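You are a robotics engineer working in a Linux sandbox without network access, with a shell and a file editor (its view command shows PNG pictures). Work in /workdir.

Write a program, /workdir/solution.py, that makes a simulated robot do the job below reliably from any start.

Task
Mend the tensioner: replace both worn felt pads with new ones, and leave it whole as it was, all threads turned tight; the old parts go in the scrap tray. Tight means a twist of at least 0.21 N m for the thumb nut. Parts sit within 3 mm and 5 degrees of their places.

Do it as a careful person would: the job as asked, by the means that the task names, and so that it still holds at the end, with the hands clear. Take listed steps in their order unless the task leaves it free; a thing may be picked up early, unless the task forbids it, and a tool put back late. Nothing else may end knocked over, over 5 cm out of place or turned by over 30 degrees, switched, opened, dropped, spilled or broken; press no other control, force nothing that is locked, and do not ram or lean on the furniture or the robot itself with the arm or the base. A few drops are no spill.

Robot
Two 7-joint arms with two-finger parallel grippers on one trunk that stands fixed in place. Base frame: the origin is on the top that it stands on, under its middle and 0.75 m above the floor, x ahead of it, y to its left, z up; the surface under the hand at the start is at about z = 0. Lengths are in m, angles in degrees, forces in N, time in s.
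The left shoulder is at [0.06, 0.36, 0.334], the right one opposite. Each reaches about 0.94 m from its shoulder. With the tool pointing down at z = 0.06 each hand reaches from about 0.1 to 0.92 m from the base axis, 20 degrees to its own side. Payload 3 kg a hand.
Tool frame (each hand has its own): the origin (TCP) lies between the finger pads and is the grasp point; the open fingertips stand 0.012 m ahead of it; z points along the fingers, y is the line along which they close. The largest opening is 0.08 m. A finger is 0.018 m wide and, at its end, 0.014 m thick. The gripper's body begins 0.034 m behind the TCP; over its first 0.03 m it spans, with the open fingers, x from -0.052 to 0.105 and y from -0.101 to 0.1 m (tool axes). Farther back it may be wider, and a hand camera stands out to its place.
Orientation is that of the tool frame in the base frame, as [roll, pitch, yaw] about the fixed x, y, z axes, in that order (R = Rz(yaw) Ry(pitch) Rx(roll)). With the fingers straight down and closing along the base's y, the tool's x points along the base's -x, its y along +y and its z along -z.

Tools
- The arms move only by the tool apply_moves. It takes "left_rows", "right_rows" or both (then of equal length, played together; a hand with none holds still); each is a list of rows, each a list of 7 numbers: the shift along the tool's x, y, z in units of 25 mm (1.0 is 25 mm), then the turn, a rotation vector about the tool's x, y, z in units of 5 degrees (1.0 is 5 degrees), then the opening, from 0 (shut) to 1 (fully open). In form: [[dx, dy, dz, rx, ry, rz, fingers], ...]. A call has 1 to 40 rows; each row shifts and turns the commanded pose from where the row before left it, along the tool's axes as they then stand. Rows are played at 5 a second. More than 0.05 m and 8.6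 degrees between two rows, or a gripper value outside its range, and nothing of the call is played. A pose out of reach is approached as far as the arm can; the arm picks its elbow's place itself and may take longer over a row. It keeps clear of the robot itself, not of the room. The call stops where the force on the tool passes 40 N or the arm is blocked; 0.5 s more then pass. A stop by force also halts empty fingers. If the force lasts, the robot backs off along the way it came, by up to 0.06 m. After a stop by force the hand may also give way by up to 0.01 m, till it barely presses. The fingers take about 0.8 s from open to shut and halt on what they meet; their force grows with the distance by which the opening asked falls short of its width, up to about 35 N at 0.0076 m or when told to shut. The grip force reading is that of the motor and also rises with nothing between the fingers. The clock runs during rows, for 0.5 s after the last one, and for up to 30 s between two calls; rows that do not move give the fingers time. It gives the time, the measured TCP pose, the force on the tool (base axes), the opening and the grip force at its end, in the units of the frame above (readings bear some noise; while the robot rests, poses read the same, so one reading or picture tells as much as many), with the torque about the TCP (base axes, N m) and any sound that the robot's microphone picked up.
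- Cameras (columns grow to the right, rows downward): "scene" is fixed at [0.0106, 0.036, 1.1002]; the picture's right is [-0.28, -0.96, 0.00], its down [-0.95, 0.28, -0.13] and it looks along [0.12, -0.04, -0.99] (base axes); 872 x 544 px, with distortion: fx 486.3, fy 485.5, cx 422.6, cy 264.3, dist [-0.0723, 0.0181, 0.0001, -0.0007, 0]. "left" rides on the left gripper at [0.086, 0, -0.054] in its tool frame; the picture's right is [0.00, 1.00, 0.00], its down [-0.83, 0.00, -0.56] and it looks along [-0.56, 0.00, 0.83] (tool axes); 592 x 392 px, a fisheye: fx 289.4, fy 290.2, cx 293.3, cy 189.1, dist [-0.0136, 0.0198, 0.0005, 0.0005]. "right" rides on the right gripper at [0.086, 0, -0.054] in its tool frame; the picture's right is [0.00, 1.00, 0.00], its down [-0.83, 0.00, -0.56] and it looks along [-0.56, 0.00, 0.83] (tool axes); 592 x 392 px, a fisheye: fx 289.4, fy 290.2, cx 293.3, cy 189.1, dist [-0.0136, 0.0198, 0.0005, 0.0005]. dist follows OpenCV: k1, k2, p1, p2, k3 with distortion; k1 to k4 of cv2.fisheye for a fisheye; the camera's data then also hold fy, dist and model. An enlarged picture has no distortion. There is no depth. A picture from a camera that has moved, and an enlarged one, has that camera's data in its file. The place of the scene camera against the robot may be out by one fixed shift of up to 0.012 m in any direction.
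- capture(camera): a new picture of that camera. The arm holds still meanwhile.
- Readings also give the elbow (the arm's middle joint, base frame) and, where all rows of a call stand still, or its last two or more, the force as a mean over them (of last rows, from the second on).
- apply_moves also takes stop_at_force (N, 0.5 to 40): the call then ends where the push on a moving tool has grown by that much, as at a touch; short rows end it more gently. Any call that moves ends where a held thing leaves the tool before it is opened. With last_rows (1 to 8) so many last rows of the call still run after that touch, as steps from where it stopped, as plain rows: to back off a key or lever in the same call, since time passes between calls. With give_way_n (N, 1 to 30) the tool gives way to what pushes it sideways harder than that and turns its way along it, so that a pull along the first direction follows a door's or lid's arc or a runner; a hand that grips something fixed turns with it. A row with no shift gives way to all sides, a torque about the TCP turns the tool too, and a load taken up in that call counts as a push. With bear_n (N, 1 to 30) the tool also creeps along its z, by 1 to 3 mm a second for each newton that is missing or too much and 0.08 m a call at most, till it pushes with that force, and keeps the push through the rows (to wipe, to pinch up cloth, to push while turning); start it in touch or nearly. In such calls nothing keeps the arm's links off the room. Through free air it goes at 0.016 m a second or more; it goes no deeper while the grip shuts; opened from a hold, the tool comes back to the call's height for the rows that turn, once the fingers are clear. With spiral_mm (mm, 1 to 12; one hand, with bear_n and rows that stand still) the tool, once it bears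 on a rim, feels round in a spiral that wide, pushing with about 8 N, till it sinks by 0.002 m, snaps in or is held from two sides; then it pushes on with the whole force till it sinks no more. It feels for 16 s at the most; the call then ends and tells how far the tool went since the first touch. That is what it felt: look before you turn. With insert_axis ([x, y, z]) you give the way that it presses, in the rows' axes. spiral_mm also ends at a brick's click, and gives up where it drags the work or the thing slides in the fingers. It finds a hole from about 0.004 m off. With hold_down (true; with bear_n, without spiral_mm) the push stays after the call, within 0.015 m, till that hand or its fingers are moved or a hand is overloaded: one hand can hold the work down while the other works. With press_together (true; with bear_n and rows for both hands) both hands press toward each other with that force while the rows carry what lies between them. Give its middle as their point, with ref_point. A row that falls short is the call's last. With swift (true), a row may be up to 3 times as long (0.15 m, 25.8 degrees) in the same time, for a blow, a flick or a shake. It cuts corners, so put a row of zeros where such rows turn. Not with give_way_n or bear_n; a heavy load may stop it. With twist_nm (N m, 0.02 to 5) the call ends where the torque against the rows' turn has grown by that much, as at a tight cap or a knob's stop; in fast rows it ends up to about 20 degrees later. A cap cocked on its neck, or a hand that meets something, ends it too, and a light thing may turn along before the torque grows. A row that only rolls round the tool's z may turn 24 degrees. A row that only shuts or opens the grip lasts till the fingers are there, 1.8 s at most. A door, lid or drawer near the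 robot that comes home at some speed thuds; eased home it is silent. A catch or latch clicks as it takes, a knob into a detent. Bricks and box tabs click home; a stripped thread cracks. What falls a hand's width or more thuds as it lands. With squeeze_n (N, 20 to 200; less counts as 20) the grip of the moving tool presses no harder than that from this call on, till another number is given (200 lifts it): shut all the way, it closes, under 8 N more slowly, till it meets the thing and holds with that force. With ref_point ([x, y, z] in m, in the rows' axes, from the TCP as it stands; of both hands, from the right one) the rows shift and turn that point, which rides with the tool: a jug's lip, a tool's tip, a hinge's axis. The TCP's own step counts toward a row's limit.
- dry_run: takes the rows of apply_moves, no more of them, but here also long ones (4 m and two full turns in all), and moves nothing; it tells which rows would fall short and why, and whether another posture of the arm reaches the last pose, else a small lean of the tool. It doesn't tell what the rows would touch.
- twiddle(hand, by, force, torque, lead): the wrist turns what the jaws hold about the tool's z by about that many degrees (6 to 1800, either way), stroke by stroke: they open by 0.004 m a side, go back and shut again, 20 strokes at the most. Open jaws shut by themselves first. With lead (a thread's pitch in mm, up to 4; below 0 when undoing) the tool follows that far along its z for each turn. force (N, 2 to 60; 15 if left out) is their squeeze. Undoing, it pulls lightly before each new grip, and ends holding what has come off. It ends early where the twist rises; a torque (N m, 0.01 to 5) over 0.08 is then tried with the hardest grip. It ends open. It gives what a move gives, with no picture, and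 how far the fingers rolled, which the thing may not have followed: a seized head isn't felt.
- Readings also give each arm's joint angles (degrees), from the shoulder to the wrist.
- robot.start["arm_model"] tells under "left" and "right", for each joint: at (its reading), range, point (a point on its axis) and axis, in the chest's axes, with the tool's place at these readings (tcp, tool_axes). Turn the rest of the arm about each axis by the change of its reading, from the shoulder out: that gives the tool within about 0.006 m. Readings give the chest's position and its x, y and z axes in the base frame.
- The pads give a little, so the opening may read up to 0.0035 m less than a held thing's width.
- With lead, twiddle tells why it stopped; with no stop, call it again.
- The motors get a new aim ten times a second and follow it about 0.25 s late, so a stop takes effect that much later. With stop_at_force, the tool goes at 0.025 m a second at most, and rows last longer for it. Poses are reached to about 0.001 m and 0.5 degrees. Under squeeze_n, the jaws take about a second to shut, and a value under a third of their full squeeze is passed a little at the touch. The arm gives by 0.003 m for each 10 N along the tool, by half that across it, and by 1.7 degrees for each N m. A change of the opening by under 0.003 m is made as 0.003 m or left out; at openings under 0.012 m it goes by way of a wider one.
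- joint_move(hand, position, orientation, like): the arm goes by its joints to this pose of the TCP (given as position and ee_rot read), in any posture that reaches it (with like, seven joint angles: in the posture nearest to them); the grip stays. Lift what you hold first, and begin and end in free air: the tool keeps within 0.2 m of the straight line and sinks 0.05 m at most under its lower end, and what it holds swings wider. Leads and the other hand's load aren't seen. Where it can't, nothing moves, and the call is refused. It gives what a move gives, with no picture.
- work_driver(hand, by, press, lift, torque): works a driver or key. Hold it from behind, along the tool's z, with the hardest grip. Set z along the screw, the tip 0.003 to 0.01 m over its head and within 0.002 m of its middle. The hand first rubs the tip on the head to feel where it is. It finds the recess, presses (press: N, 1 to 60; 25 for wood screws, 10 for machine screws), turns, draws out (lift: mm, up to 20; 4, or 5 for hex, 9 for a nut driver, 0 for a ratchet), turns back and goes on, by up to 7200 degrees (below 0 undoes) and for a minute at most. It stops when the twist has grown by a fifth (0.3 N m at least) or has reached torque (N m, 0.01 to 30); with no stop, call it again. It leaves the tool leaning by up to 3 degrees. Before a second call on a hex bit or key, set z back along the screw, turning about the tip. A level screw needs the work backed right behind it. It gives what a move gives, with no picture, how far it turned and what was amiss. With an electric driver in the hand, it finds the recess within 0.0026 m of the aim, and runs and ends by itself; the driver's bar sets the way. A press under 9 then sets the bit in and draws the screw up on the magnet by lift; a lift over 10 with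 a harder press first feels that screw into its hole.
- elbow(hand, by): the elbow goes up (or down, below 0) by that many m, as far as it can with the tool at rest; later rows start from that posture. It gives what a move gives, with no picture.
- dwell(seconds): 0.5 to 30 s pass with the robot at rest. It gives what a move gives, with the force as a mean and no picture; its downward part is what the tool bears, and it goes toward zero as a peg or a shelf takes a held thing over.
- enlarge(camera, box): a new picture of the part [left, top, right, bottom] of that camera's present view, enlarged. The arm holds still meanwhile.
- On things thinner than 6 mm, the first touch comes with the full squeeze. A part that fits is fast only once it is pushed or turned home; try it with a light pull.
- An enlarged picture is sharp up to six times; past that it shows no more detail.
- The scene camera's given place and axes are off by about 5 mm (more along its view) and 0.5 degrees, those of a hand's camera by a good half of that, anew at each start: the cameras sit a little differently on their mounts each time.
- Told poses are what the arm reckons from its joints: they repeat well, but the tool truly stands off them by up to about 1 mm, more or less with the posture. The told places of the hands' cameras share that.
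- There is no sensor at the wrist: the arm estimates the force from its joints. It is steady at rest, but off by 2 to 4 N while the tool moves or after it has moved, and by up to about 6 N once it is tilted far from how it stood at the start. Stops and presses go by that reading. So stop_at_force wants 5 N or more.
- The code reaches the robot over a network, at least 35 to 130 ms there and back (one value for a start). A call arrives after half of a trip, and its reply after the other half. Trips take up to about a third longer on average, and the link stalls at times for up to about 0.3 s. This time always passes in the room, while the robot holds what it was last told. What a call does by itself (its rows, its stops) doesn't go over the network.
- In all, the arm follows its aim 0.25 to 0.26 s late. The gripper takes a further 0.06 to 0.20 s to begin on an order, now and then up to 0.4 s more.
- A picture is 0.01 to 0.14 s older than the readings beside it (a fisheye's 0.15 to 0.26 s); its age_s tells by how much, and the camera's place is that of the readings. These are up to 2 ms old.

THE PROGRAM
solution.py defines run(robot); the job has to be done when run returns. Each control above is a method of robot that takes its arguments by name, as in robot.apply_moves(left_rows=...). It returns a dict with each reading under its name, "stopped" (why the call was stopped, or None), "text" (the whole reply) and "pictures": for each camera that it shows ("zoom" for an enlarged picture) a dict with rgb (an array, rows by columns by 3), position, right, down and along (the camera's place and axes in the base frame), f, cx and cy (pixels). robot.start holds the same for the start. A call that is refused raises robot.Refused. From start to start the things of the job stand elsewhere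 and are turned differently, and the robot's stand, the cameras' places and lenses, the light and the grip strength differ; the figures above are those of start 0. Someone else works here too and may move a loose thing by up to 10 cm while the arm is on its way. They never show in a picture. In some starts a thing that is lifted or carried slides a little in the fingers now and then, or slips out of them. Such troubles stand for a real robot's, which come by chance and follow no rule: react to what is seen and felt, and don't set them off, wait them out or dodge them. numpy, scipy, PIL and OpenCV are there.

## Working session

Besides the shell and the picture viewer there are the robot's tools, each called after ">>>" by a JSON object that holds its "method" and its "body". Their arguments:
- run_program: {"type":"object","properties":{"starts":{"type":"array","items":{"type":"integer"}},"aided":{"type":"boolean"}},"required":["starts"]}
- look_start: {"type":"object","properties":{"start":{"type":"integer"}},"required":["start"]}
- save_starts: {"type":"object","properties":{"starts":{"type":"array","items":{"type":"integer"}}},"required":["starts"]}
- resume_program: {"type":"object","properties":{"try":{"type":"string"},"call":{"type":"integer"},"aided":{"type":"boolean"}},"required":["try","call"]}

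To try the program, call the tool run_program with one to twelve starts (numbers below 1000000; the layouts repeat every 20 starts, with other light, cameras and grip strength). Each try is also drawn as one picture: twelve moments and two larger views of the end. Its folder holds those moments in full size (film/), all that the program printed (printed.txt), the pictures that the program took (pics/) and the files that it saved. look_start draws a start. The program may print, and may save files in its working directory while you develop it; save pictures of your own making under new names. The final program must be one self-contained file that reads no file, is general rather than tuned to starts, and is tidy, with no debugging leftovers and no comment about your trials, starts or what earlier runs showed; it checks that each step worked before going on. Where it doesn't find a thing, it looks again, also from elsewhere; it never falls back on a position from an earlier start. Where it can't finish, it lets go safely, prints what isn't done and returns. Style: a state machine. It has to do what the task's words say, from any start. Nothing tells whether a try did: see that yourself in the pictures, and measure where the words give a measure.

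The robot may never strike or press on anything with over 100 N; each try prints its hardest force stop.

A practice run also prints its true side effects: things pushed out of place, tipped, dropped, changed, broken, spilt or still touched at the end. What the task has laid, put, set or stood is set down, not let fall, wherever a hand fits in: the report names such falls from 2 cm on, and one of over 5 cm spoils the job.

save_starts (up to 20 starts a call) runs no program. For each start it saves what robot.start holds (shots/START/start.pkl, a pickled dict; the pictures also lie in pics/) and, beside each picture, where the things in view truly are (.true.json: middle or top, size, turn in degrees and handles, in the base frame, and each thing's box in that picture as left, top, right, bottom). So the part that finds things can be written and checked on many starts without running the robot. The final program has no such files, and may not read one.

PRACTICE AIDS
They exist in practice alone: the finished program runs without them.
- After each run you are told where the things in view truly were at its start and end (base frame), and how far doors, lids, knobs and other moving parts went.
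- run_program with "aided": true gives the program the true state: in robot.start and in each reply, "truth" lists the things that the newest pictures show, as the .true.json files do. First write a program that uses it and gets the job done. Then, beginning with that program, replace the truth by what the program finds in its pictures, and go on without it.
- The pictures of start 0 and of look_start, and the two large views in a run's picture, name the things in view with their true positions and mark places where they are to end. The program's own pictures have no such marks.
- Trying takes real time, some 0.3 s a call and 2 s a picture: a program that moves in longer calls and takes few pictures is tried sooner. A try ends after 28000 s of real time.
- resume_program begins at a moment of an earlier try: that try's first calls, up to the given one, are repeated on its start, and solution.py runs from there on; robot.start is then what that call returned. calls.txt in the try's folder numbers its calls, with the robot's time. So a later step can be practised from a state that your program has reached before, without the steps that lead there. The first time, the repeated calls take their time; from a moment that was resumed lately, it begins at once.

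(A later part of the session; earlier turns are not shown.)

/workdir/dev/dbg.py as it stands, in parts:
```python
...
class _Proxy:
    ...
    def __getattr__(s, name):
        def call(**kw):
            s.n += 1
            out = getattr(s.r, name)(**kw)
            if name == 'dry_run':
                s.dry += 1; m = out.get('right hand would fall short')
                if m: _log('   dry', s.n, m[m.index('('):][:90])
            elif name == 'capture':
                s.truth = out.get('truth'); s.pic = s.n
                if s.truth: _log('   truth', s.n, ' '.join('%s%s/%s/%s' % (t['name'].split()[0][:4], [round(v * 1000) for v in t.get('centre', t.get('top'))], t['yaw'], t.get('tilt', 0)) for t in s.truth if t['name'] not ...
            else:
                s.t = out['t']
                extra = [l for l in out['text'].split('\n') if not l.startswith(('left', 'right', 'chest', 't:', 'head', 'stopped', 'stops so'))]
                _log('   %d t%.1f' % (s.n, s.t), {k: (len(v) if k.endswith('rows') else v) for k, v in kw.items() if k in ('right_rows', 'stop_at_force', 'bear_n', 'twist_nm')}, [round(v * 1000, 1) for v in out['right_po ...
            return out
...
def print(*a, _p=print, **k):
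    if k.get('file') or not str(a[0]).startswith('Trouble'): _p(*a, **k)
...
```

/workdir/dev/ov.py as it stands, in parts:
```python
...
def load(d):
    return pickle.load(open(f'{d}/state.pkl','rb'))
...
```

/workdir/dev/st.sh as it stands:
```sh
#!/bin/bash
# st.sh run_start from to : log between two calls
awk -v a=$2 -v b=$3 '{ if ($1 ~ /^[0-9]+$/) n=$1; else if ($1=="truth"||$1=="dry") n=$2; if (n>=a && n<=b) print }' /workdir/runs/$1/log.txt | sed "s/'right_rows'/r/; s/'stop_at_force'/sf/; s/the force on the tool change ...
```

View /tmp/m.png

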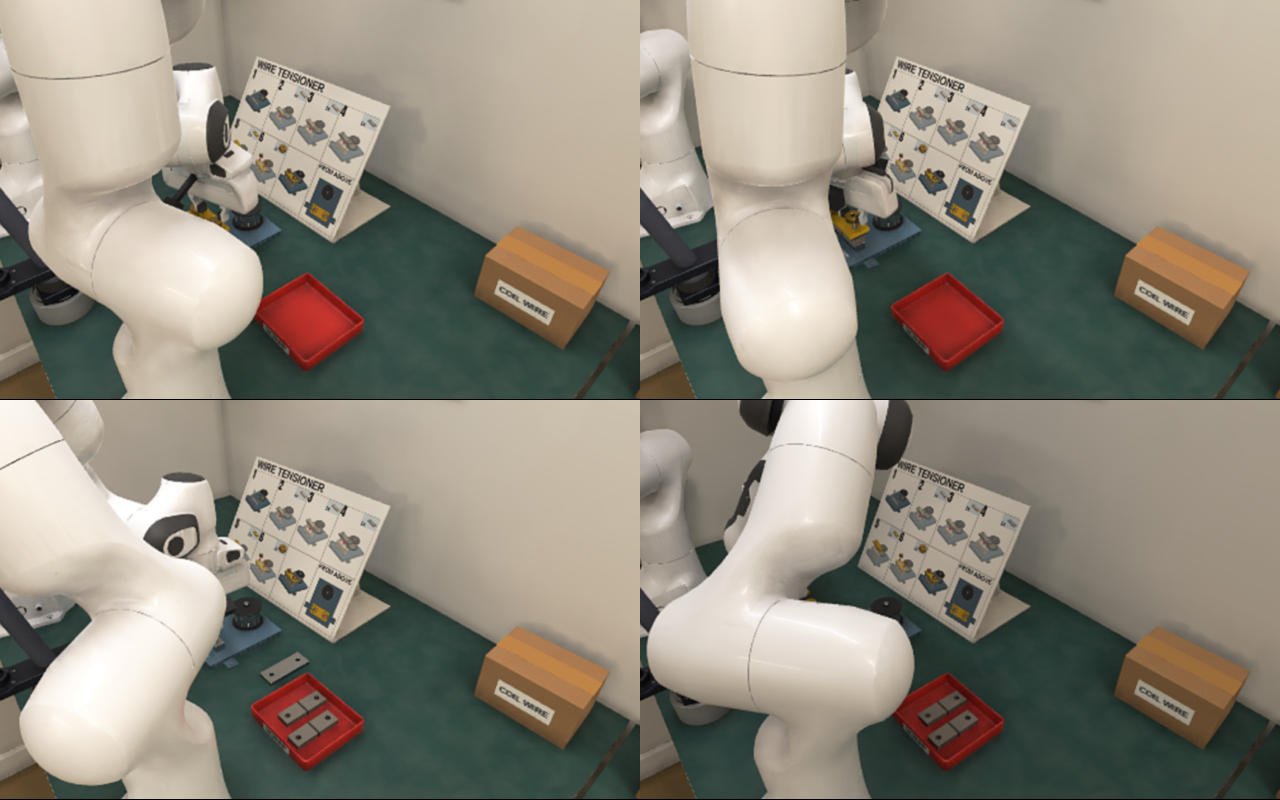

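```bash
cd /workdir && cat > solution.py <<'P'
import numpy as np, cv2, pickle
from scipy.spatial.transform import Rotation
def run(robot):
    out=[]
    print(robot.start['arm_model']['left'])
    robot.apply_moves(left_rows=[[0,0,-1.6,0,0,0,1]]*6, right_rows=[[0,0,-1.6,0,0,0,1]]*6)
    for R in (np.array([[-1,0,0],[0,0,1],[0,1,0]]).T, np.array([[0,0,1],[1,0,0],[0,1,0]]).T, np.array([[-1,0,0],[0,-1,0],[0,0,1]]).T):
        try:
            r=robot.joint_move(hand='right',position=[0.28,-0.02,0.62],orientation=Rotation.from_matrix(R).as_euler('xyz',degrees=True).round(1).tolist())
        except robot.Refused as e:
            print(e); continue
        robot.dwell(seconds=0.5)
        p=robot.capture(camera='scene')['pictures']['scene']
        out.append((r['right_position'],r['right_ee_rot'],p))
    pickle.dump(out,open('hand.pkl','wb'))
P
```

```text
(no output)
```

>>> {"method": "run_program", "body": {"starts": [0], "aided": true}}

```text
start 0: the program ran to its end; ended at 10 s after 8 calls; force stops 0; side effects: none; picture: runs/017_start0/film.png
truly, at the start (base frame, m): felt pad middle [0.059, 0.227, 0.005], turned -160.0 degrees; felt pad middle [0.285, 0.264, 0.005], turned -146.0 degrees; pressure plate middle [0.287, 0.08, 0.052], turned -90.0 degrees; wire guard middle [0.287, 0.08, 0.06], turned -90.0 degrees; thumb nut middle [0.287, 0.112, 0.072], turned -90.0 degrees; thumb nut middle [0.287, 0.048, 0.072], turned -90.0 degrees; worn felt pad middle [0.287, 0.08, 0.033], turned -90.0 degrees; worn felt pad middle [0.287, 0.08, 0.043], turned -90.0 degrees; scrap tray top [0.307, -0.21, 0.004], turned -90.0 degrees; leaflet middle [0.542, 0.116, 0.133], turned -90.0 degrees; stock carton middle [0.647, -0.44, 0.05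], turned -87.0 degrees
truly, at the end (base frame, m): felt pad middle [0.059, 0.227, 0.005], turned -160.0 degrees; felt pad middle [0.285, 0.264, 0.005], turned -146.0 degrees; pressure plate middle [0.287, 0.08, 0.052], turned -90.0 degrees; wire guard middle [0.287, 0.08, 0.06], turned -90.0 degrees; thumb nut middle [0.287, 0.112, 0.072], turned -90.0 degrees; thumb nut middle [0.287, 0.048, 0.072], turned -90.0 degrees; worn felt pad middle [0.287, 0.08, 0.033], turned -90.0 degrees; worn felt pad middle [0.287, 0.08, 0.043], turned -90.0 degrees; scrap tray top [0.307, -0.21, 0.004], turned -90.0 degrees
{'at': [-3.89, -7.38, -1.02, 136.13, -0.18, 51.26, -4.82], 'range': [[-164.0, 164.0], [-99.0, 99.0], [-164.0, 164.0], [6.0, 174.0], [-164.0, 164.0], [-33.0, 179.0], [-209.0, 119.0]], 'point': [[0.06, 0.36, 0.0], [0.06, 0.36, 0.0], [0.0195, 0.3572, 0.3134], [0.101, 0.3643, 0.324], [0.4509, 0.3939, 0.148], [0.4509, 0.3939, 0.148], [0.5385, 0.4012, 0.041]], 'axis': [[0.0, 0.0, -1.0], [-0.0678, 0.9977, 0.0], [0.1282, 0.0087, -0.9917], [-0.0855, 0.9963, -0.0023], [-0.7772, -0.0652, 0.6259], [-0.0836, 0.9965, 0.0001], [0.0002, -0.0001, 1.0]], 'slides': [False, False, False, False, False, False, False], 'tcp': [0.5385, 0.4012, -0.059], 'tool_axes': [[-1.0, 0.0004, 0.0002], [0.0004, 1.0, 0.0001], [-0.0002, 0.0001, -1.0]]}
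<frozen runpy>:88: UserWarning: Gimbal lock detected. Setting third angle to zero since it is not possible to uniquely determine all angles.
it found no way there; nothing moved
```

```bash
cd /workdir && rm -f /tmp/m.png; python - <<'P'
import pickle,numpy as np,cv2
from scipy.spatial.transform import Rotation as Ro
O=pickle.load(open('runs/017_start0/hand.pkl','rb')); ims=[]
for pos,rot,P in O:
    print(pos,rot)
    R=Ro.from_euler('xyz',rot,degrees=True).as_matrix(); C=np.array([P['right'],P['down'],P['along']])
    def pr(t):
        l=(np.array(t,float)@R.T+pos-np.array(P['position']))@C.T
        return cv2.projectPoints(l.reshape(-1,3),np.zeros(3),np.zeros(3),np.array([[P['f'],0,P['cx']],[0,P['fy'],P['cy']],[0,0,1]]),np.array(P['dist']))[0].reshape(-1,2)
    s=3; im=cv2.resize(P['rgb'][:,:,::-1],None,fx=s,fy=s,interpolation=cv2.INTER_CUBIC).copy()
    pts=[[x,y,z] for x in(-.052,-.032,0,.032,.052,.105) for y in (-.1,0,.1) for z in (-.034,-.064)]+[[0,.04,.012],[0,-.04,.012]]
    for p,t in zip(pr(pts),pts): cv2.circle(im,tuple((p*s).astype(int).tolist()),3,(0,0,255) if t[2]>-.05 else (255,0,0),-1)
    c=(pr([[0,0,-.06]])[0]*s).astype(int); ims.append(im[max(0,c[1]-330):c[1]+330,c[0]-330:c[0]+330])
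h=min(i.shape[0] for i in ims); cv2.imwrite('/tmp/m.png',np.hstack([i[:h] for i in ims]))
P
```

```text
[0.2798, -0.0195, 0.6201] [89.9, -0.2, 180.0]
[0.2801, -0.02, 0.62] [-149.2, -90.0, 59.0]
```

View /tmp/m.png

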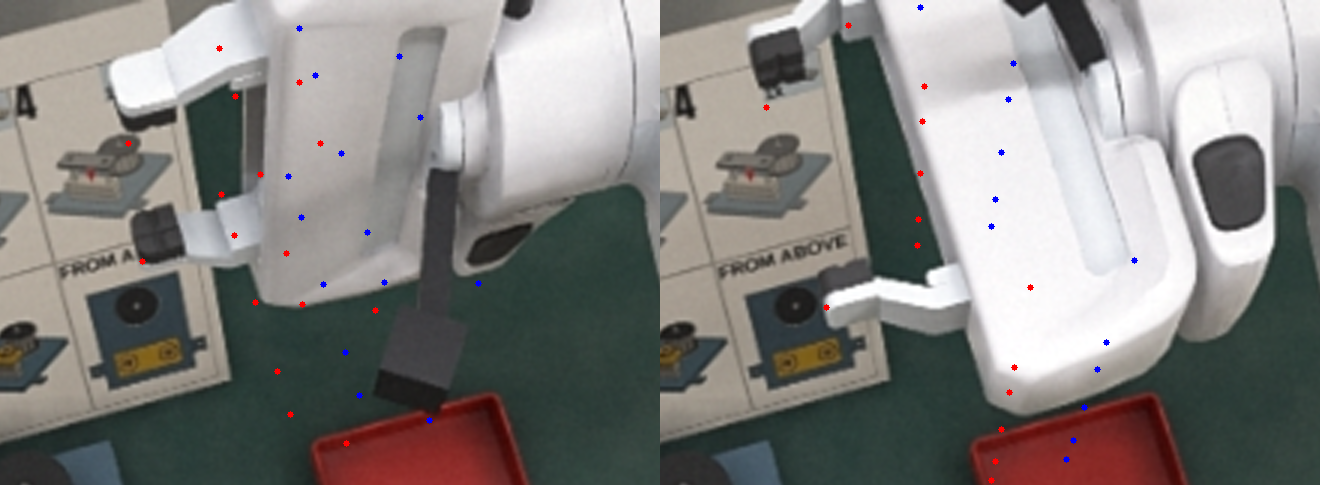

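```bash
cd /workdir && cat > dev/fk.py <<'P'
import numpy as np
from scipy.spatial.transform import Rotation as Ro
M={'at': [-3.89, -7.38, -1.02, 136.13, -0.18, 51.26, -4.82], 'point': [[0.06, 0.36, 0.0], [0.06, 0.36, 0.0], [0.0195, 0.3572, 0.3134], [0.101, 0.3643, 0.324], [0.4509, 0.3939, 0.148], [0.4509, 0.3939, 0.148], [0.5385, 0.4012, 0.041]], 'axis': [[0.0, 0.0, -1.0], [-0.0678, 0.9977, 0.0], [0.1282, 0.0087, -0.9917], [-0.0855, 0.9963, -0.0023], [-0.7772, -0.0652, 0.6259], [-0.0836, 0.9965, 0.0001], [0.0002, -0.0001, 1.0]], 'tcp': [0.5385, 0.4012, -0.059], 'tool_axes': [[-1.0, 0.0004, 0.0002], [0.0004, 1.0, 0.0001], [-0.0002, 0.0001, -1.0]]}
def fk(q):
    R=np.eye(3);t=np.zeros(3);pts=[]
    for a,p,ax,qq in zip(M['at'],M['point'],M['axis'],q):
        pts.append(R@p+t+[0,0,.334])
        r=Ro.from_rotvec(np.array(ax)*np.radians(qq-a)).as_matrix(); t=t+R@(np.array(p)-r@p); R=R@r
    return R@M['tcp']+t+[0,0,.334], Ro.from_matrix(R@np.array(M['tool_axes']).T).as_euler('xyz',degrees=True),pts
if __name__=='__main__':
    for q in ([60,-8,-60,70,0,115,0],[60,-8,-60,35,0,140,0],[60,-12,-60,30,0,145,0],[60,-8,-60,40,0,135,0]):
        p,e,pts=fk(q); print(q,p.round(3),e.round(1),pts[3].round(2),pts[5].round(2))
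P
python dev/fk.py; dev/st.sh 016_start202 205 237 "truth" 230 | cut -c1-200; rm -f /tmp/m.png; python dev/ov.py /tmp/m.png 3 420 runs/016_start202 214 map runs/016_start201 644
```

```text
[60, -8, -60, 70, 0, 115, 0] [0.522 0.4   0.676] [-173.1   -1.   179.6] [0.12 0.4  0.65] [0.44 0.43 0.88]
[60, -8, -60, 35, 0, 140, 0] [0.367 0.419 0.832] [-173.     8.9 -179.1] [0.12 0.4  0.65] [0.25 0.44 1.02]
[60, -12, -60, 30, 0, 145, 0] [0.316 0.451 0.847] [-169.4   10.9 -178.5] [0.11 0.42 0.65] [0.19 0.49 1.03]
[60, -8, -60, 40, 0, 135, 0] [0.398 0.418 0.82 ] [-173.     8.9 -179.1] [0.12 0.4  0.65] [0.28 0.44 1.01]
  see 205 new pad (287.8 80.7 102.2|-0.0 0.2 -90.0) sup 0.88 r1.36 b0.95 g110 groove0.89
  hold True new pad (-0.2 0.5 -1.3|-0.0 0.1 0.1)
   206 t392.4 {r: 1} [287.1,80.6,109.1] [180.0,0.1,-90.1] F [1.0,1.2,1.4] Mz 0.03 op 0.0259 3.9  
   207 t399.6 {r: 33,sf: 6.0} [286.7,81.1,48.3] [180.0,0.1,-90.1] F [1.9,1.6,-0.5] Mz 0.06 op 0.0257 3.7 : TOUCH
   208 t404.8 {r: 3,'bear_n': 8} [286.8,80.4,38.3] [-180.0,-0.4,-90.5] F [1.5,0.9,0.6] Mz 0.13 op 0.0259 3.8  it sank and bears again,or is held from two sides; the com ['the right tool went since the
   209 t406.0 {r: 3,sf: 6.0} [286.9,80.3,43.3] [180.0,-0.3,-90.5] F [2.2,0.0,-2.1] Mz -0.08 op 0.0259 3.9  
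   210 t407.5 {r: 1} [286.9,80.3,43.3] [180.0,-0.3,-90.5] F [2.2,0.1,-2.0] Mz -0.09 op 0.0378 0.0  
   211 t410.3 {r: 11,sf: 10} [286.5,80.9,94.9] [180.0,-0.3,-90.5] F [2.1,0.2,-1.6] Mz -0.01 op 0.0378 0.1  
   212 t411.7 {r: 1} [286.6,81.3,120.2] [-179.9,0.1,-90.0] F [2.9,-1.1,0.0] Mz 0.03 op 0.0438 0.2  
   213 t412.5 {r: 1} [286.6,81.3,120.2] [-179.9,0.1,-90.0] F [2.9,-1.1,0.0] Mz 0.03 op 0.0438 0.1  
  see 214 new pad (286.9 79.5 38.8|0.0 0.0 -90.4) sup 1.00 r1.38 b0.94 g161 groove0.78
TROUBLE fit_part 214 the new pad does not sit in its place
STATE recover call 214 t412 held None [] ['off','off'] [-1,-1] loose [('pressure plate',[285.0,270.0]),('wire guard',[316.0,-75.0]),('thumb nut',[209.0,-46.0]),('thumb nut',[187.0,106.0]),('new pad',[
   215 t413.8 {r: 1} [287.0,81.3,120.2] [-179.9,0.1,-90.0] F [2.5,-0.5,0.6] Mz 0.02 op 0.0538 0.0  
   216 t414.6 {r: 1,sf: 15} [287.1,81.4,120.3] [-179.9,0.1,-90.0] F [2.4,-0.5,0.7] Mz 0.02 op 0.0538 0.1  
   217 t415.5 {r: 1} [287.0,81.4,120.3] [-179.9,0.1,-90.0] F [2.5,-0.5,0.6] Mz 0.02 op 0.0538 0.0  
STATE sound_stack call 217 t416 held None [] ['off','off'] [-1,-1] loose [('pressure plate',[285.0,270.0]),('wire guard',[316.0,-75.0]),('thumb nut',[209.0,-46.0]),('thumb nut',[187.0,106.0]),('new pa
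   219 t417.0 {r: 1} [287.0,81.4,120.2] [-179.9,0.1,-90.0] F [2.4,-0.5,0.7] Mz 0.02 op 0.0 28.8  
   220 t423.0 {r: 25,sf: 8} [287.0,81.8,49.6] [180.0,0.1,-90.0] F [0.6,0.0,4.2] Mz -0.08 op 0.0 28.7 : TOUCH
   221 t424.6 {r: 5,sf: 15} [286.8,81.5,73.3] [-179.9,0.1,-90.0] F [1.1,1.6,-0.5] Mz -0.06 op 0.0 28.7  
   222 t426.1 {r: 4} [286.7,81.0,119.3] [-179.9,0.2,-90.0] F [1.2,0.1,-0.1] Mz -0.06 op 0.0 28.7  
STATE decide call 222 t426 held None ['new'] ['off','off'] [-1,-1] loose [('pressure plate',[285.0,270.0]),('wire guard',[316.0,-75.0]),('thumb nut',[209.0,-46.0]),('thumb nut',[187.0,106.0]),('new pa
STATE fetch call 222 t426 held None ['new'] ['off','off'] [-1,-1] loose [('pressure plate',[285.0,270.0]),('wire guard',[316.0,-75.0]),('thumb nut',[209.0,-46.0]),('thumb nut',[187.0,106.0]),('new pad
   224 t430.9 {r: 19} [356.8,272.6,118.6] [-179.9,-30.0,-50.4] F [0.9,0.2,1.3] Mz -0.01 op 0.0444 0.1  
   225 t431.8 {r: 1} [356.8,272.5,119.0] [-179.9,-30.0,-50.3] F [0.8,0.2,1.4] Mz -0.01 op 0.0444 0.1  
  see 226 new pad (382.2 240.5 10.0|0.0 0.0 -50.1) sup 0.98 r1.35 b0.95 g218 groove1.02
   227 t433.0 {r: 2} [382.2,241.4,51.3] [-179.9,-30.0,-50.4] F [1.8,-0.2,0.2] Mz -0.09 op 0.0444 0.0  
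   228 t433.9 {r: 1} [381.9,241.5,51.5] [-179.9,-30.0,-50.4] F [1.7,-0.4,0.1] Mz -0.08 op 0.0444 0.0  
  see 229 new pad (381.8 241.1 10.0|0.0 0.0 -50.1) sup 1.00 r1.38 b0.93 g167 groove1.05
   230 t434.9 {r: 1} [381.9,241.5,51.5] [-179.9,-30.0,-50.4] F [1.8,-0.5,0.1] Mz -0.09 op 0.0444 0.1  
   231 t435.8 {r: 1} [381.8,241.4,52.5] [-179.9,-30.0,-49.8] F [1.9,-0.5,0.2] Mz -0.04 op 0.0444 0.0  
   232 t438.8 {r: 12,sf: 8} [380.7,242.3,16.6] [-180.0,-30.0,-49.8] F [2.1,0.7,0.6] Mz -0.12 op 0.0444 0.1  
   233 t440.0 {r: 1} [380.7,242.4,16.8] [-179.9,-30.0,-49.8] F [2.0,0.8,0.6] Mz -0.12 op 0.0254 4.6  
   234 t441.7 {r: 5,sf: 15} [381.3,241.8,37.0] [-179.9,-30.0,-49.9] F [1.8,-0.6,0.9] Mz -0.13 op 0.0255 5.2  
   235 t443.4 {r: 5} [355.4,272.0,119.8] [-180.0,-29.9,-49.8] F [1.1,-0.5,1.0] Mz -0.09 op 0.0255 4.2  
STATE decide call 235 t443 held new pad ['new'] ['off','off'] [-1,-1] loose [('pressure plate',[285.0,270.0]),('wire guard',[316.0,-75.0]),('thumb nut',[209.0,-46.0]),('thumb nut',[187.0,106.0])] dry 
STATE set_aside call 235 t443 held new pad ['new'] ['off','off'] [-1,-1] loose [('pressure plate',[285.0,270.0]),('wire guard',[316.0,-75.0]),('thumb nut',[209.0,-46.0]),('thumb nut',[187.0,106.0])] d
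   236 t444.2 {r: 1} [355.7,272.1,120.2] [-179.9,-30.0,-49.8] F [1.2,-0.4,1.2] Mz -0.11 op 0.0255 4.5  
  see 237 new pad (357.5 270.9 114.5|0.1 -0.4 -49.8) sup 0.84 r1.34 b0.96 g104 groove1.07
  hold True new pad (-1.1 0.6 -1.5|-0.0 29.6 -0.0)
TROUBLE set_aside 237 there is no room for the hand
STATE recover call 237 t444 held new pad ['new'] ['off','off'] [-1,-1] loose [('pressure plate',[285.0,270.0]),('wire guard',[316.0,-75.0]),('thumb nut',[209.0,-46.0]),('thumb nut',[187.0,106.0])] dry
```

View /tmp/m.png

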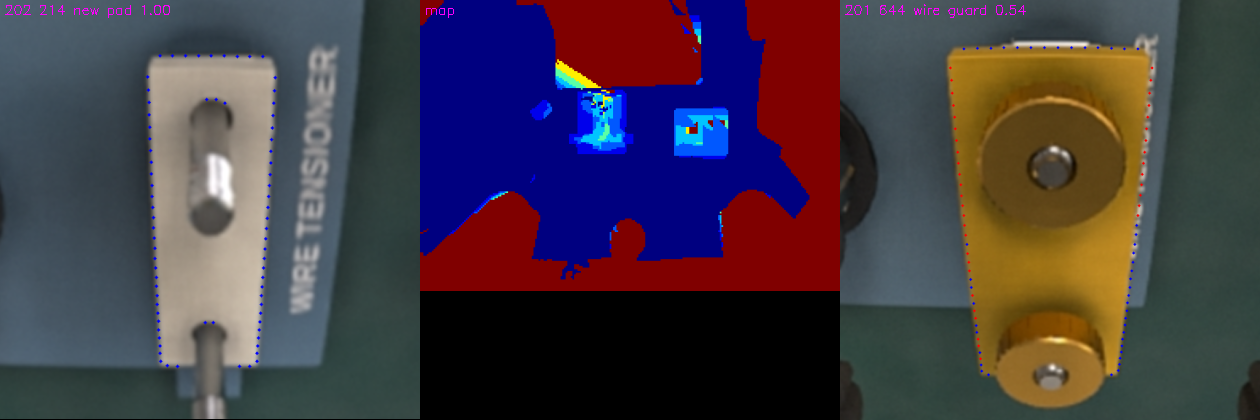

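```bash
cd /workdir && grep -H "left the tool" runs/01[3456]_*/log.txt | grep -v TROUBLE | sed "s/'right_rows'/r/; s/'stop_at_force'/sf/; s/runs.//; s/.log.txt//" | cut -c1-150; echo; grep -H "^  hold" runs/01[456]_*/log.txt | sed 's/runs.//; s/.log.txt//' | awk -F'[(|)]' '{split($2,a," "); split($3,b," "); if (a[1]^2>4 || a[3]^2>4 || b[2]^2>6 || $1 ~ /False/) print}' | uniq -c | head -30; ls runs/014_start100; tail -3 runs/014_start100/log.txt | cut -c1-200
```

```text
015_start201:   122 t262.7 {r: 10, sf: 15} [286.5, -18.8, 106.6] [-179.9, -0.2, -90.4] F [0.6, -0.6, 1.7] Mz -0.02 op 0.0201 0.1 : the held thing left
016_start201:   183 t336.1 {r: 16, sf: 15} [286.6, -19.7, 79.5] [179.9, 0.1, -90.2] F [1.9, 0.2, 0.9] Mz -0.08 op 0.0251 5.6 : the held thing left the
016_start201:   206 t362.4 {r: 1} [418.6, -346.4, 14.6] [-179.9, -0.2, -90.0] F [1.7, -0.1, 1.1] Mz 0.11 op 0.0251 5.7  the held thing left the tool; 
016_start201:   251 t415.9 {r: 1} [419.1, -329.1, 14.6] [179.9, -0.2, -90.2] F [0.9, -0.8, 3.2] Mz -0.02 op 0.0214 24.8  the held thing left the tool;
016_start201:   302 t473.7 {r: 1} [373.6, 243.6, 17.3] [-179.8, -29.9, -57.0] F [1.6, 0.7, 3.5] Mz -0.23 op 0.0248 5.9  the held thing left the tool; 
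016_start201:   325 t497.4 {r: 1} [195.2, 83.9, 15.8] [180.0, -9.9, -90.2] F [1.8, -1.1, 2.3] Mz -0.2 op 0.0248 0.8  the held thing left the tool; the
016_start201:   338 t510.6 {r: 1} [194.7, 83.4, 15.0] [179.9, -9.9, -90.1] F [1.3, 0.8, 0.7] Mz -0.09 op 0.0248 0.1  the held thing left the tool; the
016_start201:   353 t525.0 {r: 5, sf: 15} [194.8, 83.1, 18.7] [-179.6, -10.2, -90.1] F [2.0, 0.9, 0.6] Mz -0.07 op 0.0251 6.5  the held thing left the
016_start201:   376 t552.3 {r: 1} [420.4, -345.3, 15.2] [179.9, 0.2, -90.3] F [-0.5, 1.6, 1.6] Mz -0.07 op 0.0251 6.3  the held thing left the tool; t
016_start201:   426 t618.2 {r: 5} [256.4, 225.1, 101.7] [179.8, 0.0, -0.2] F [1.2, -0.6, 2.4] Mz 0.13 op 0.0146 0.1  the held thing left the tool; the
016_start206:   157 t310.8 {r: 1} [286.8, 178.9, 53.3] [180.0, -0.4, -90.1] F [1.4, -2.1, 1.2] Mz -0.11 op 0.025 6.4  the held thing left the tool; th

      1 015_start201:  hold worn pad (-4.9 -0.4 -3.3|-0.0 3.0 -0.2)
      1 016_start201:  hold True new pad (0.1 -0.1 0.5|-0.0 9.4 -0.1)
      1 016_start201:  hold True new pad (1.8 -0.2 -3.1|-0.1 29.0 -0.2)
      1 016_start201:  hold True new pad (23.3 -0.2 -4.7|-0.0 10.3 -0.1)
      1 016_start201:  hold True thumb nut (-2.5 0.5 -0.9|0.0 0.8 -0.0)
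      1 016_start201:  hold True thumb nut (-3.5 0.6 -1.0|0.0 1.4 -0.0)
      1 016_start202:  hold True thumb nut (-6.5 0.1 -4.1|-0.0 3.8 0.0)
      1 016_start202:  hold True new pad (-1.1 0.6 -1.5|-0.0 29.6 -0.0)
      1 016_start202:  hold True new pad (-1.1 0.6 -1.5|-0.1 29.7 -0.1)
      1 016_start202:  hold True new pad (-1.1 0.6 -1.5|-0.1 29.6 -0.1)
      1 016_start202:  hold True new pad (-1.1 0.7 -1.5|-0.1 29.6 -0.2)
      2 016_start202:  hold True new pad (-1.1 0.6 -1.5|-0.1 29.6 -0.2)
      1 016_start202:  hold True new pad (-1.1 0.6 -1.5|-0.1 29.6 -0.1)
      3 016_start202:  hold True new pad (-1.1 0.6 -1.5|-0.1 29.6 -0.2)
      1 016_start202:  hold True new pad (-1.1 0.7 -1.5|-0.2 29.6 -0.2)
      1 016_start202:  hold True new pad (-1.1 0.6 -1.5|-0.2 29.6 -0.2)
      1 016_start202:  hold True new pad (-1.1 0.6 -1.5|-0.1 29.6 -0.1)
      1 016_start202:  hold True new pad (-1.1 0.6 -1.4|-0.2 29.6 -0.2)
      1 016_start202:  hold True new pad (-1.1 0.6 -1.5|-0.2 29.6 -0.1)
      4 016_start202:  hold True new pad (-1.1 0.6 -1.5|-0.2 29.6 -0.2)
      1 016_start202:  hold True new pad (-1.1 0.6 -1.5|-0.2 29.6 -0.1)
      1 016_start202:  hold True new pad (-1.1 0.6 -1.4|-0.2 29.5 -0.2)
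      1 016_start203:  hold True thumb nut (-2.4 -0.2 -0.8|-0.0 0.8 0.0)
      1 016_start203:  hold True new pad (14.9 -0.2 -3.2|-0.1 9.8 -0.4)
      1 016_start203:  hold True new pad (12.5 0.4 -0.5|0.0 -0.0 0.0)
      1 016_start203:  hold True new pad (12.2 0.5 0.5|0.0 -0.0 -0.0)
      1 016_start203:  hold True new pad (11.9 0.4 0.7|0.0 -0.1 -0.0)
      1 016_start203:  hold True new pad (11.7 0.4 0.5|0.0 -0.1 -0.0)
      1 016_start203:  hold True new pad (12.1 0.5 0.5|0.0 -0.1 0.0)
      1 016_start203:  hold True new pad (12.0 0.6 0.3|0.0 -0.1 0.0)
A.pkl
A.png
B.pkl
B.png
cal0.pkl
cal0.png
cal1.pkl
cal1.png
cal2.pkl
cal2.png
cal3.pkl
cal3.png
calls.txt
dragged.pkl
dragged.png
film
film.png
pad125.pkl
pad125.png
pad28.pkl
pad28.png
pad50.pkl
pad50.png
pics
printed.txt
raw0.pkl
raw0.png
raw1.pkl
raw1.png
raw2.pkl
raw2.png
raw3.pkl
raw3.png
solution.pytail: cannot open 'runs/014_start100/log.txt' for reading: No such file or directory
```

```bash
cd /workdir && cat > solution.py <<'P'
import numpy as np
def run(robot):
    def go(ops,dz=0,**k):
        r=robot.apply_moves(right_rows=[[0,0,dz/25,0,0,0,o/80] for o in ops],**k)
        return '%.1f/%.0f%s'%(r['right_opening']*1000,r['right_finger_force'],'!' if r['stopped'] else '')
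    S={'A':[[25]],'B':[[31],[25]],'C':[[31],[28],[25]],'D':[[31],[24]],'E':[[40,37,34,31,28,25,25]],'F':[[30],[26]]}
    for name,seq in S.items():
        out=[]
        for k in range(7):
            t=[go(o) for o in seq][-1:]
            o=seq[-1][-1]
            t.append(go([o,o]))
            t.append(go([o]*3,-3,stop_at_force=15))
            r=robot.apply_moves(right_rows=[[0,0,0,0,0,0,o/80]])
            dz=(r['right_position'][2]*1000-14.6)
            go([o]*3,dz/3); go([44])
            out.append(' '.join(t))
        print(name,' | '.join(out))
P
```

```text
(no output)
```

>>> {"method": "resume_program", "body": {"try": "016_start201", "call": 250, "aided": true}}

```text
start 201: the program ran to its end; ended at 732 s after 287 calls; force stops 3, the hardest at 40 N; side effects: none; picture: runs/018_start201/film.png
truly, at the start (base frame, m): felt pad middle [0.374, 0.242, 0.005], turned 108.0 degrees; pressure plate middle [0.287, -0.02, 0.052], turned -90.0 degrees; wire guard middle [0.287, -0.02, 0.06], turned -90.0 degrees; thumb nut middle [0.287, 0.012, 0.072], turned -90.0 degrees; thumb nut middle [0.287, -0.052, 0.072], turned -90.0 degrees; worn felt pad middle [0.287, -0.02, 0.033], turned -90.0 degrees; worn felt pad middle [0.287, -0.02, 0.043], turned -90.0 degrees; scrap tray top [0.307, -0.31, 0.004], turned -90.0 degrees; leaflet middle [0.566, 0.032, 0.133], turned -87.0 degrees; stock carton middle [0.647, -0.54, 0.05], turned -87.0 degrees; scrap tray middle [0.307, -0.31, 0.014], turned -90.0 degrees
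truly, at the end (base frame, m): felt pad middle [0.374, 0.242, 0.005], turned 108.0 degrees; felt pad middle [0.417, -0.329, 0.005], turned -90.0 degrees; pressure plate middle [0.36, -0.181, 0.004], turned -180.0 degrees; worn felt pad middle [0.303, -0.332, 0.009], turned 180.0 degrees; worn felt pad middle [0.319, -0.285, 0.009], turned 179.0 degrees; scrap tray top [0.307, -0.31, 0.004], turned -90.0 degrees; scrap tray middle [0.307, -0.31, 0.014], turned -90.0 degrees; stock carton middle [0.647, -0.54, 0.05], turned -87.0 degrees; leaflet middle [0.566, 0.032, 0.133], turned -87.0 degrees
A 21.4/24! 21.4/25 25.1/2 | 25.1/6! 25.1/6 25.1/6 | 25.1/6! 25.1/6 25.1/6 | 25.1/5 25.1/5 25.4/6 | 24.8/7! 24.8/7 24.8/6 | 25.7/4 25.7/4 25.7/4 | 25.7/4 25.7/4 25.7/4
B 25.7/4 25.7/4 25.7/4 | 25.7/4 25.7/4 25.7/4 | 25.7/4 25.7/4 25.7/4 | 25.7/4 25.7/4 25.7/4 | 25.7/3 25.7/4 25.7/4 | 25.7/4 25.7/4 25.7/4 | 25.7/4 25.7/4 25.7/4
C 22.6/4! 25.1/1 24.5/0 | 23.9/3! 21.1/24 24.8/0 | 22.9/0 26.0/0 26.0/0 | 25.1/5 25.1/5 25.1/5 | 25.1/0 21.7/26 25.7/4 | 21.4/25! 25.7/3 25.7/3 | 24.5/0! 25.7/4 25.7/4
D 25.1/6 25.1/6 25.1/6 | 24.8/6 24.8/6 24.8/6 | 25.1/6 25.1/6 25.1/5 | 23.9/10! 23.9/10 23.9/10 | 25.1/5 25.1/6 25.1/5 | 24.2/0! 24.8/6 24.8/7 | 25.1/5 25.1/6 25.1/6
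E 24.8/0! 24.8/0 25.7/4 | 24.5/7! 24.5/6 24.5/6 | 24.5/7! 24.5/6 24.5/7 | 21.4/25! 25.1/0 24.8/0 | 24.5/7! 24.5/7 26.0/0 | 25.1/0! 21.7/25 25.4/0 | 25.1/5! 25.1/6 23.9/0
F 26.4/3 26.4/2 26.4/2 | 26.4/3 26.4/3 26.4/3 | 25.4/4 25.4/5 25.4/5 | 25.7/4 25.7/4 25.7/4 | 26.4/3 26.4/3 26.4/2 | 25.4/5 25.4/4 25.4/5 | 25.4/4 25.4/4 25.4/4
```

```bash
cd /workdir && dev/st.sh 016_start201 505 662 "zzz" 400 | awk '/^STATE/{print $1,$2,$4,$10,$11,$12,$13,$14,$15; next} /truth/{s=""; for(i=1;i<=NF;i++) if($i ~ /^(thum|wire)/) s=s" "$i; print "T" s; next} /Mz/{for(i=1;i<=NF;i++){if($i=="Mz") mz=$(i+1); if($i=="op") {op=$(i+1); ff=$(i+2)}; if($i=="F") h=$(i-1)}; split(h,a,","); printf "%s:%s/%s/%.1f ", $1, int(a[3]), mz, op*1000; next}' | cut -c1-1500
```

```text
505:-160/-0.23/28.5 506:20/-0.05/28.5 507:14/0.13/28.5 508:8/0.05/28.5 509:2/0.0/28.5 510:-3/0.02/28.5 511:-9/0.03/28.5 512:-15/0.01/28.5 513:-22/-0.03/28.5 514:-28/0.01/28.5 515:-33/0.13/28.5 516:-40/0.04/28.5 517:-46/-0.05/28.5 518:-52/0.06/28.5 519:-57/0.02/28.5 520:-63/-0.14/28.5 521:-69/-0.17/28.5 522:-75/-0.17/28.5 523:-82/-0.1/28.5 524:-87/-0.05/28.5 525:-93/-0.04/28.5 526:-100/0.03/28.5 527:-105/-0.09/28.5 528:-111/-0.07/28.5 529:-117/-0.01/28.5 530:-124/0.02/28.5 531:-130/0.0/28.5 532:-136/-0.06/28.5 533:-142/0.02/28.5 534:-147/0.04/28.5 535:-154/0.07/28.5 536:-160/0.11/28.5 537:19/0.19/28.5 538:14/0.17/28.5 539:8/0.22/28.5 540:2/0.31/28.5 541:-3/0.5/28.5 542:-3/0.11/40.6 543:-3/0.07/40.6 544:-3/-0.04/40.6 STATE decide 544 [12,-1] loose [('new pad',[195.0,59.0]),('thumb nut',[192.0,-45.0])] dry
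STATE fetch 544 [12,-1] loose [('new pad',[195.0,59.0]),('thumb nut',[192.0,-45.0])] dry
546:180/0.0/46.5 547:-180/-0.02/46.5 T wire[288,-20,60]/-90.0/0 thum[287,-52,72]/-107.0/0 thum[193,-45,8]/76.0/0
549:-179/-0.07/46.5 550:-179/-0.07/46.5 T wire[288,-20,60]/-90.0/0 thum[287,-52,72]/-107.0/0 thum[193,-45,8]/76.0/0
552:-179/-0.06/46.5 553:-179/0.08/46.5 554:-179/0.1/28.5 555:-180/-0.06/28.5 556:-179/-0.06/28.5 STATE decide 556 ['tight','off'] [12,-1] loose [('new pad',[195.0,59.0])] dry
STATE start_nut 556 ['tight','off'] [12,-1] loose [('new pad',[195.0,59.0])] dry
558:19/0.12/28.5 559:20/0.08/28.5 T wire[288,-20,60]/-90.0/0 thum[287,-52,72]/-107.0/0 thum[287,12,111]/-84.0/0
561:20/0.16/28.5 562:20/0.16/28.5 563:20/0.16/28.5 564:20/0.05/28.5 565:20/0.05/40.6 STATE tighten_nut 565 tighten'] [12,0] loose [('new pad',[195.0,59.0])] dry
566:20/0.06/28.5 567:-160/-0.08/28.5 568:20/-0.01/28.5 569:-160/-0.04/28.5 570:19/0.06/28.5 571:-160/-0.19/28.5 572:20/-0.03/28.5 573:-160/0.0/28.5 574:20/0.01/28.5 575:-160/-0.08/28.5 576:20/0.11/28.5 577:-160/-0.05/28.5 578:19/0.03/28.5 579:-160/-0.09/28.5 580:20/-0.04/28.5 581:-160/-0.04/28.5 582:20/0.05/28.5 583:-160/-0.02/28.5 584:19/-0.02/28.5 585:-160/0.13/28.5 586:20/-0.04/28.5 587:-160/0.01/28.5 588:20/0.05/28.5 589:13/-0.02/28.5 590:8/0.09/28.5 591:2/0.01/28.5 592:-4/-0.07/28.5 593:-9/-0.09/28.5 594:-15/-0.06/28.5 595:-22/-0.04/28.5 596:-27/0.02/28.5 597:-33/-0.04/28.5 598:-39/-0.02/28.5 599:-45/-0.01/28.5 600:-52/-0.08/28.5 601:-57/-0.09/28.5 602:-64/-0.12/28.5 603:-70/-0.02/28.5 604:-76/0.07/28.5 605:-81/0.09/28.5 606:-87/0.16/28.5 607:-93/0.09/28.5 608:-100/0.04/28.5 609:-106/0.01/28.5 610:-112/-0.07/28.5 611:-117/-0.05/28.5 612:-123/-0.01/28.5 613:-130/-0.12/28.5 614:-135/-0.07/28.5 615:-141/-0.13/28.5 616:-147/0.01/28.5 617:-153/0.07/28.5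 618:-160/0.16/28.5 619:20/-0.02/28.5 620:14/0.06/28.5 621:8/0.04/28.5 622:2/0.13/28.5 623:-3/0.28/28.5 624:-9/0.43/28.5 625:-9/-0.02/40.6 626:-10/-0.02/40.6 627:-10/-0.02/40.6 STATE decide 627 [12,12] loose [('new pad',[195.0,59.0])] dry 48
STATE inspect 627 [12,12] loose [('new pad',[195.0,59.0])] dry 48
STATE tighten_nut 627 tighten','tight'] [12,12] loose [('new pad',[195.0,59.0])] dry
629:20/-0.02/40.6 630:19/-0.1/40.6 631:19/0.0/40.6 632:20/0.05/29.1 633:14/0.12/29.1 634:8/0.09/29.1 635:2/-0.02/28.8 636:-4/-0.01/28.5 637:-9/0.47/28.5 638:-9/-0.01/40.6 639:-9/-0.15/40.6 640:-10/-0.18/40.6 642:-90/0.07/80.0 643:-90/0.08/80.0 T wire[288,-20,60]/-90.0/0 thum[287,-52,72]/-112.0/0 thum[287,12,72]/-112.0/0
STATE recover 644 [12,12] loose [('new pad',[195.0,59.0])] dry 50
645:-90/0.06/80.0 646:-90/0.07/80.0 647:-90/0.07/80.0 STATE decide 647 [12,12] loose [('new pad',[195.0,59.0])] dry 50
STATE inspect 647 [12,12] loose [('new pad',[195.0,59.0])] dry 50
STATE tighten_nut 647 tighten','tight'] [12,12] loose [('new pad',[195.0,59.0])] dry
649:20/-0.11/40.0 650:20/-0.09/40.0 651:20/-0.15/40.0 652:20/-0.15/40.0 653:20/-0.07/28.5 654:14/0.32/28.8 655:8/0.15/29.1 656:7/-0.11/40.0 657:7/-0.1/40.0 658:7/-0.13/40.0 660:-90/0.05/80.0 661:-90/0.05/80.0 T wire[288,-20,60]/-90.0/0 thum[287,-52,72]/-116.0/0 thum[287,12,72]/-112.0/0
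STATE recover 662 [12,12] loose [('new pad',[195.0,59.0])] dry 52
```

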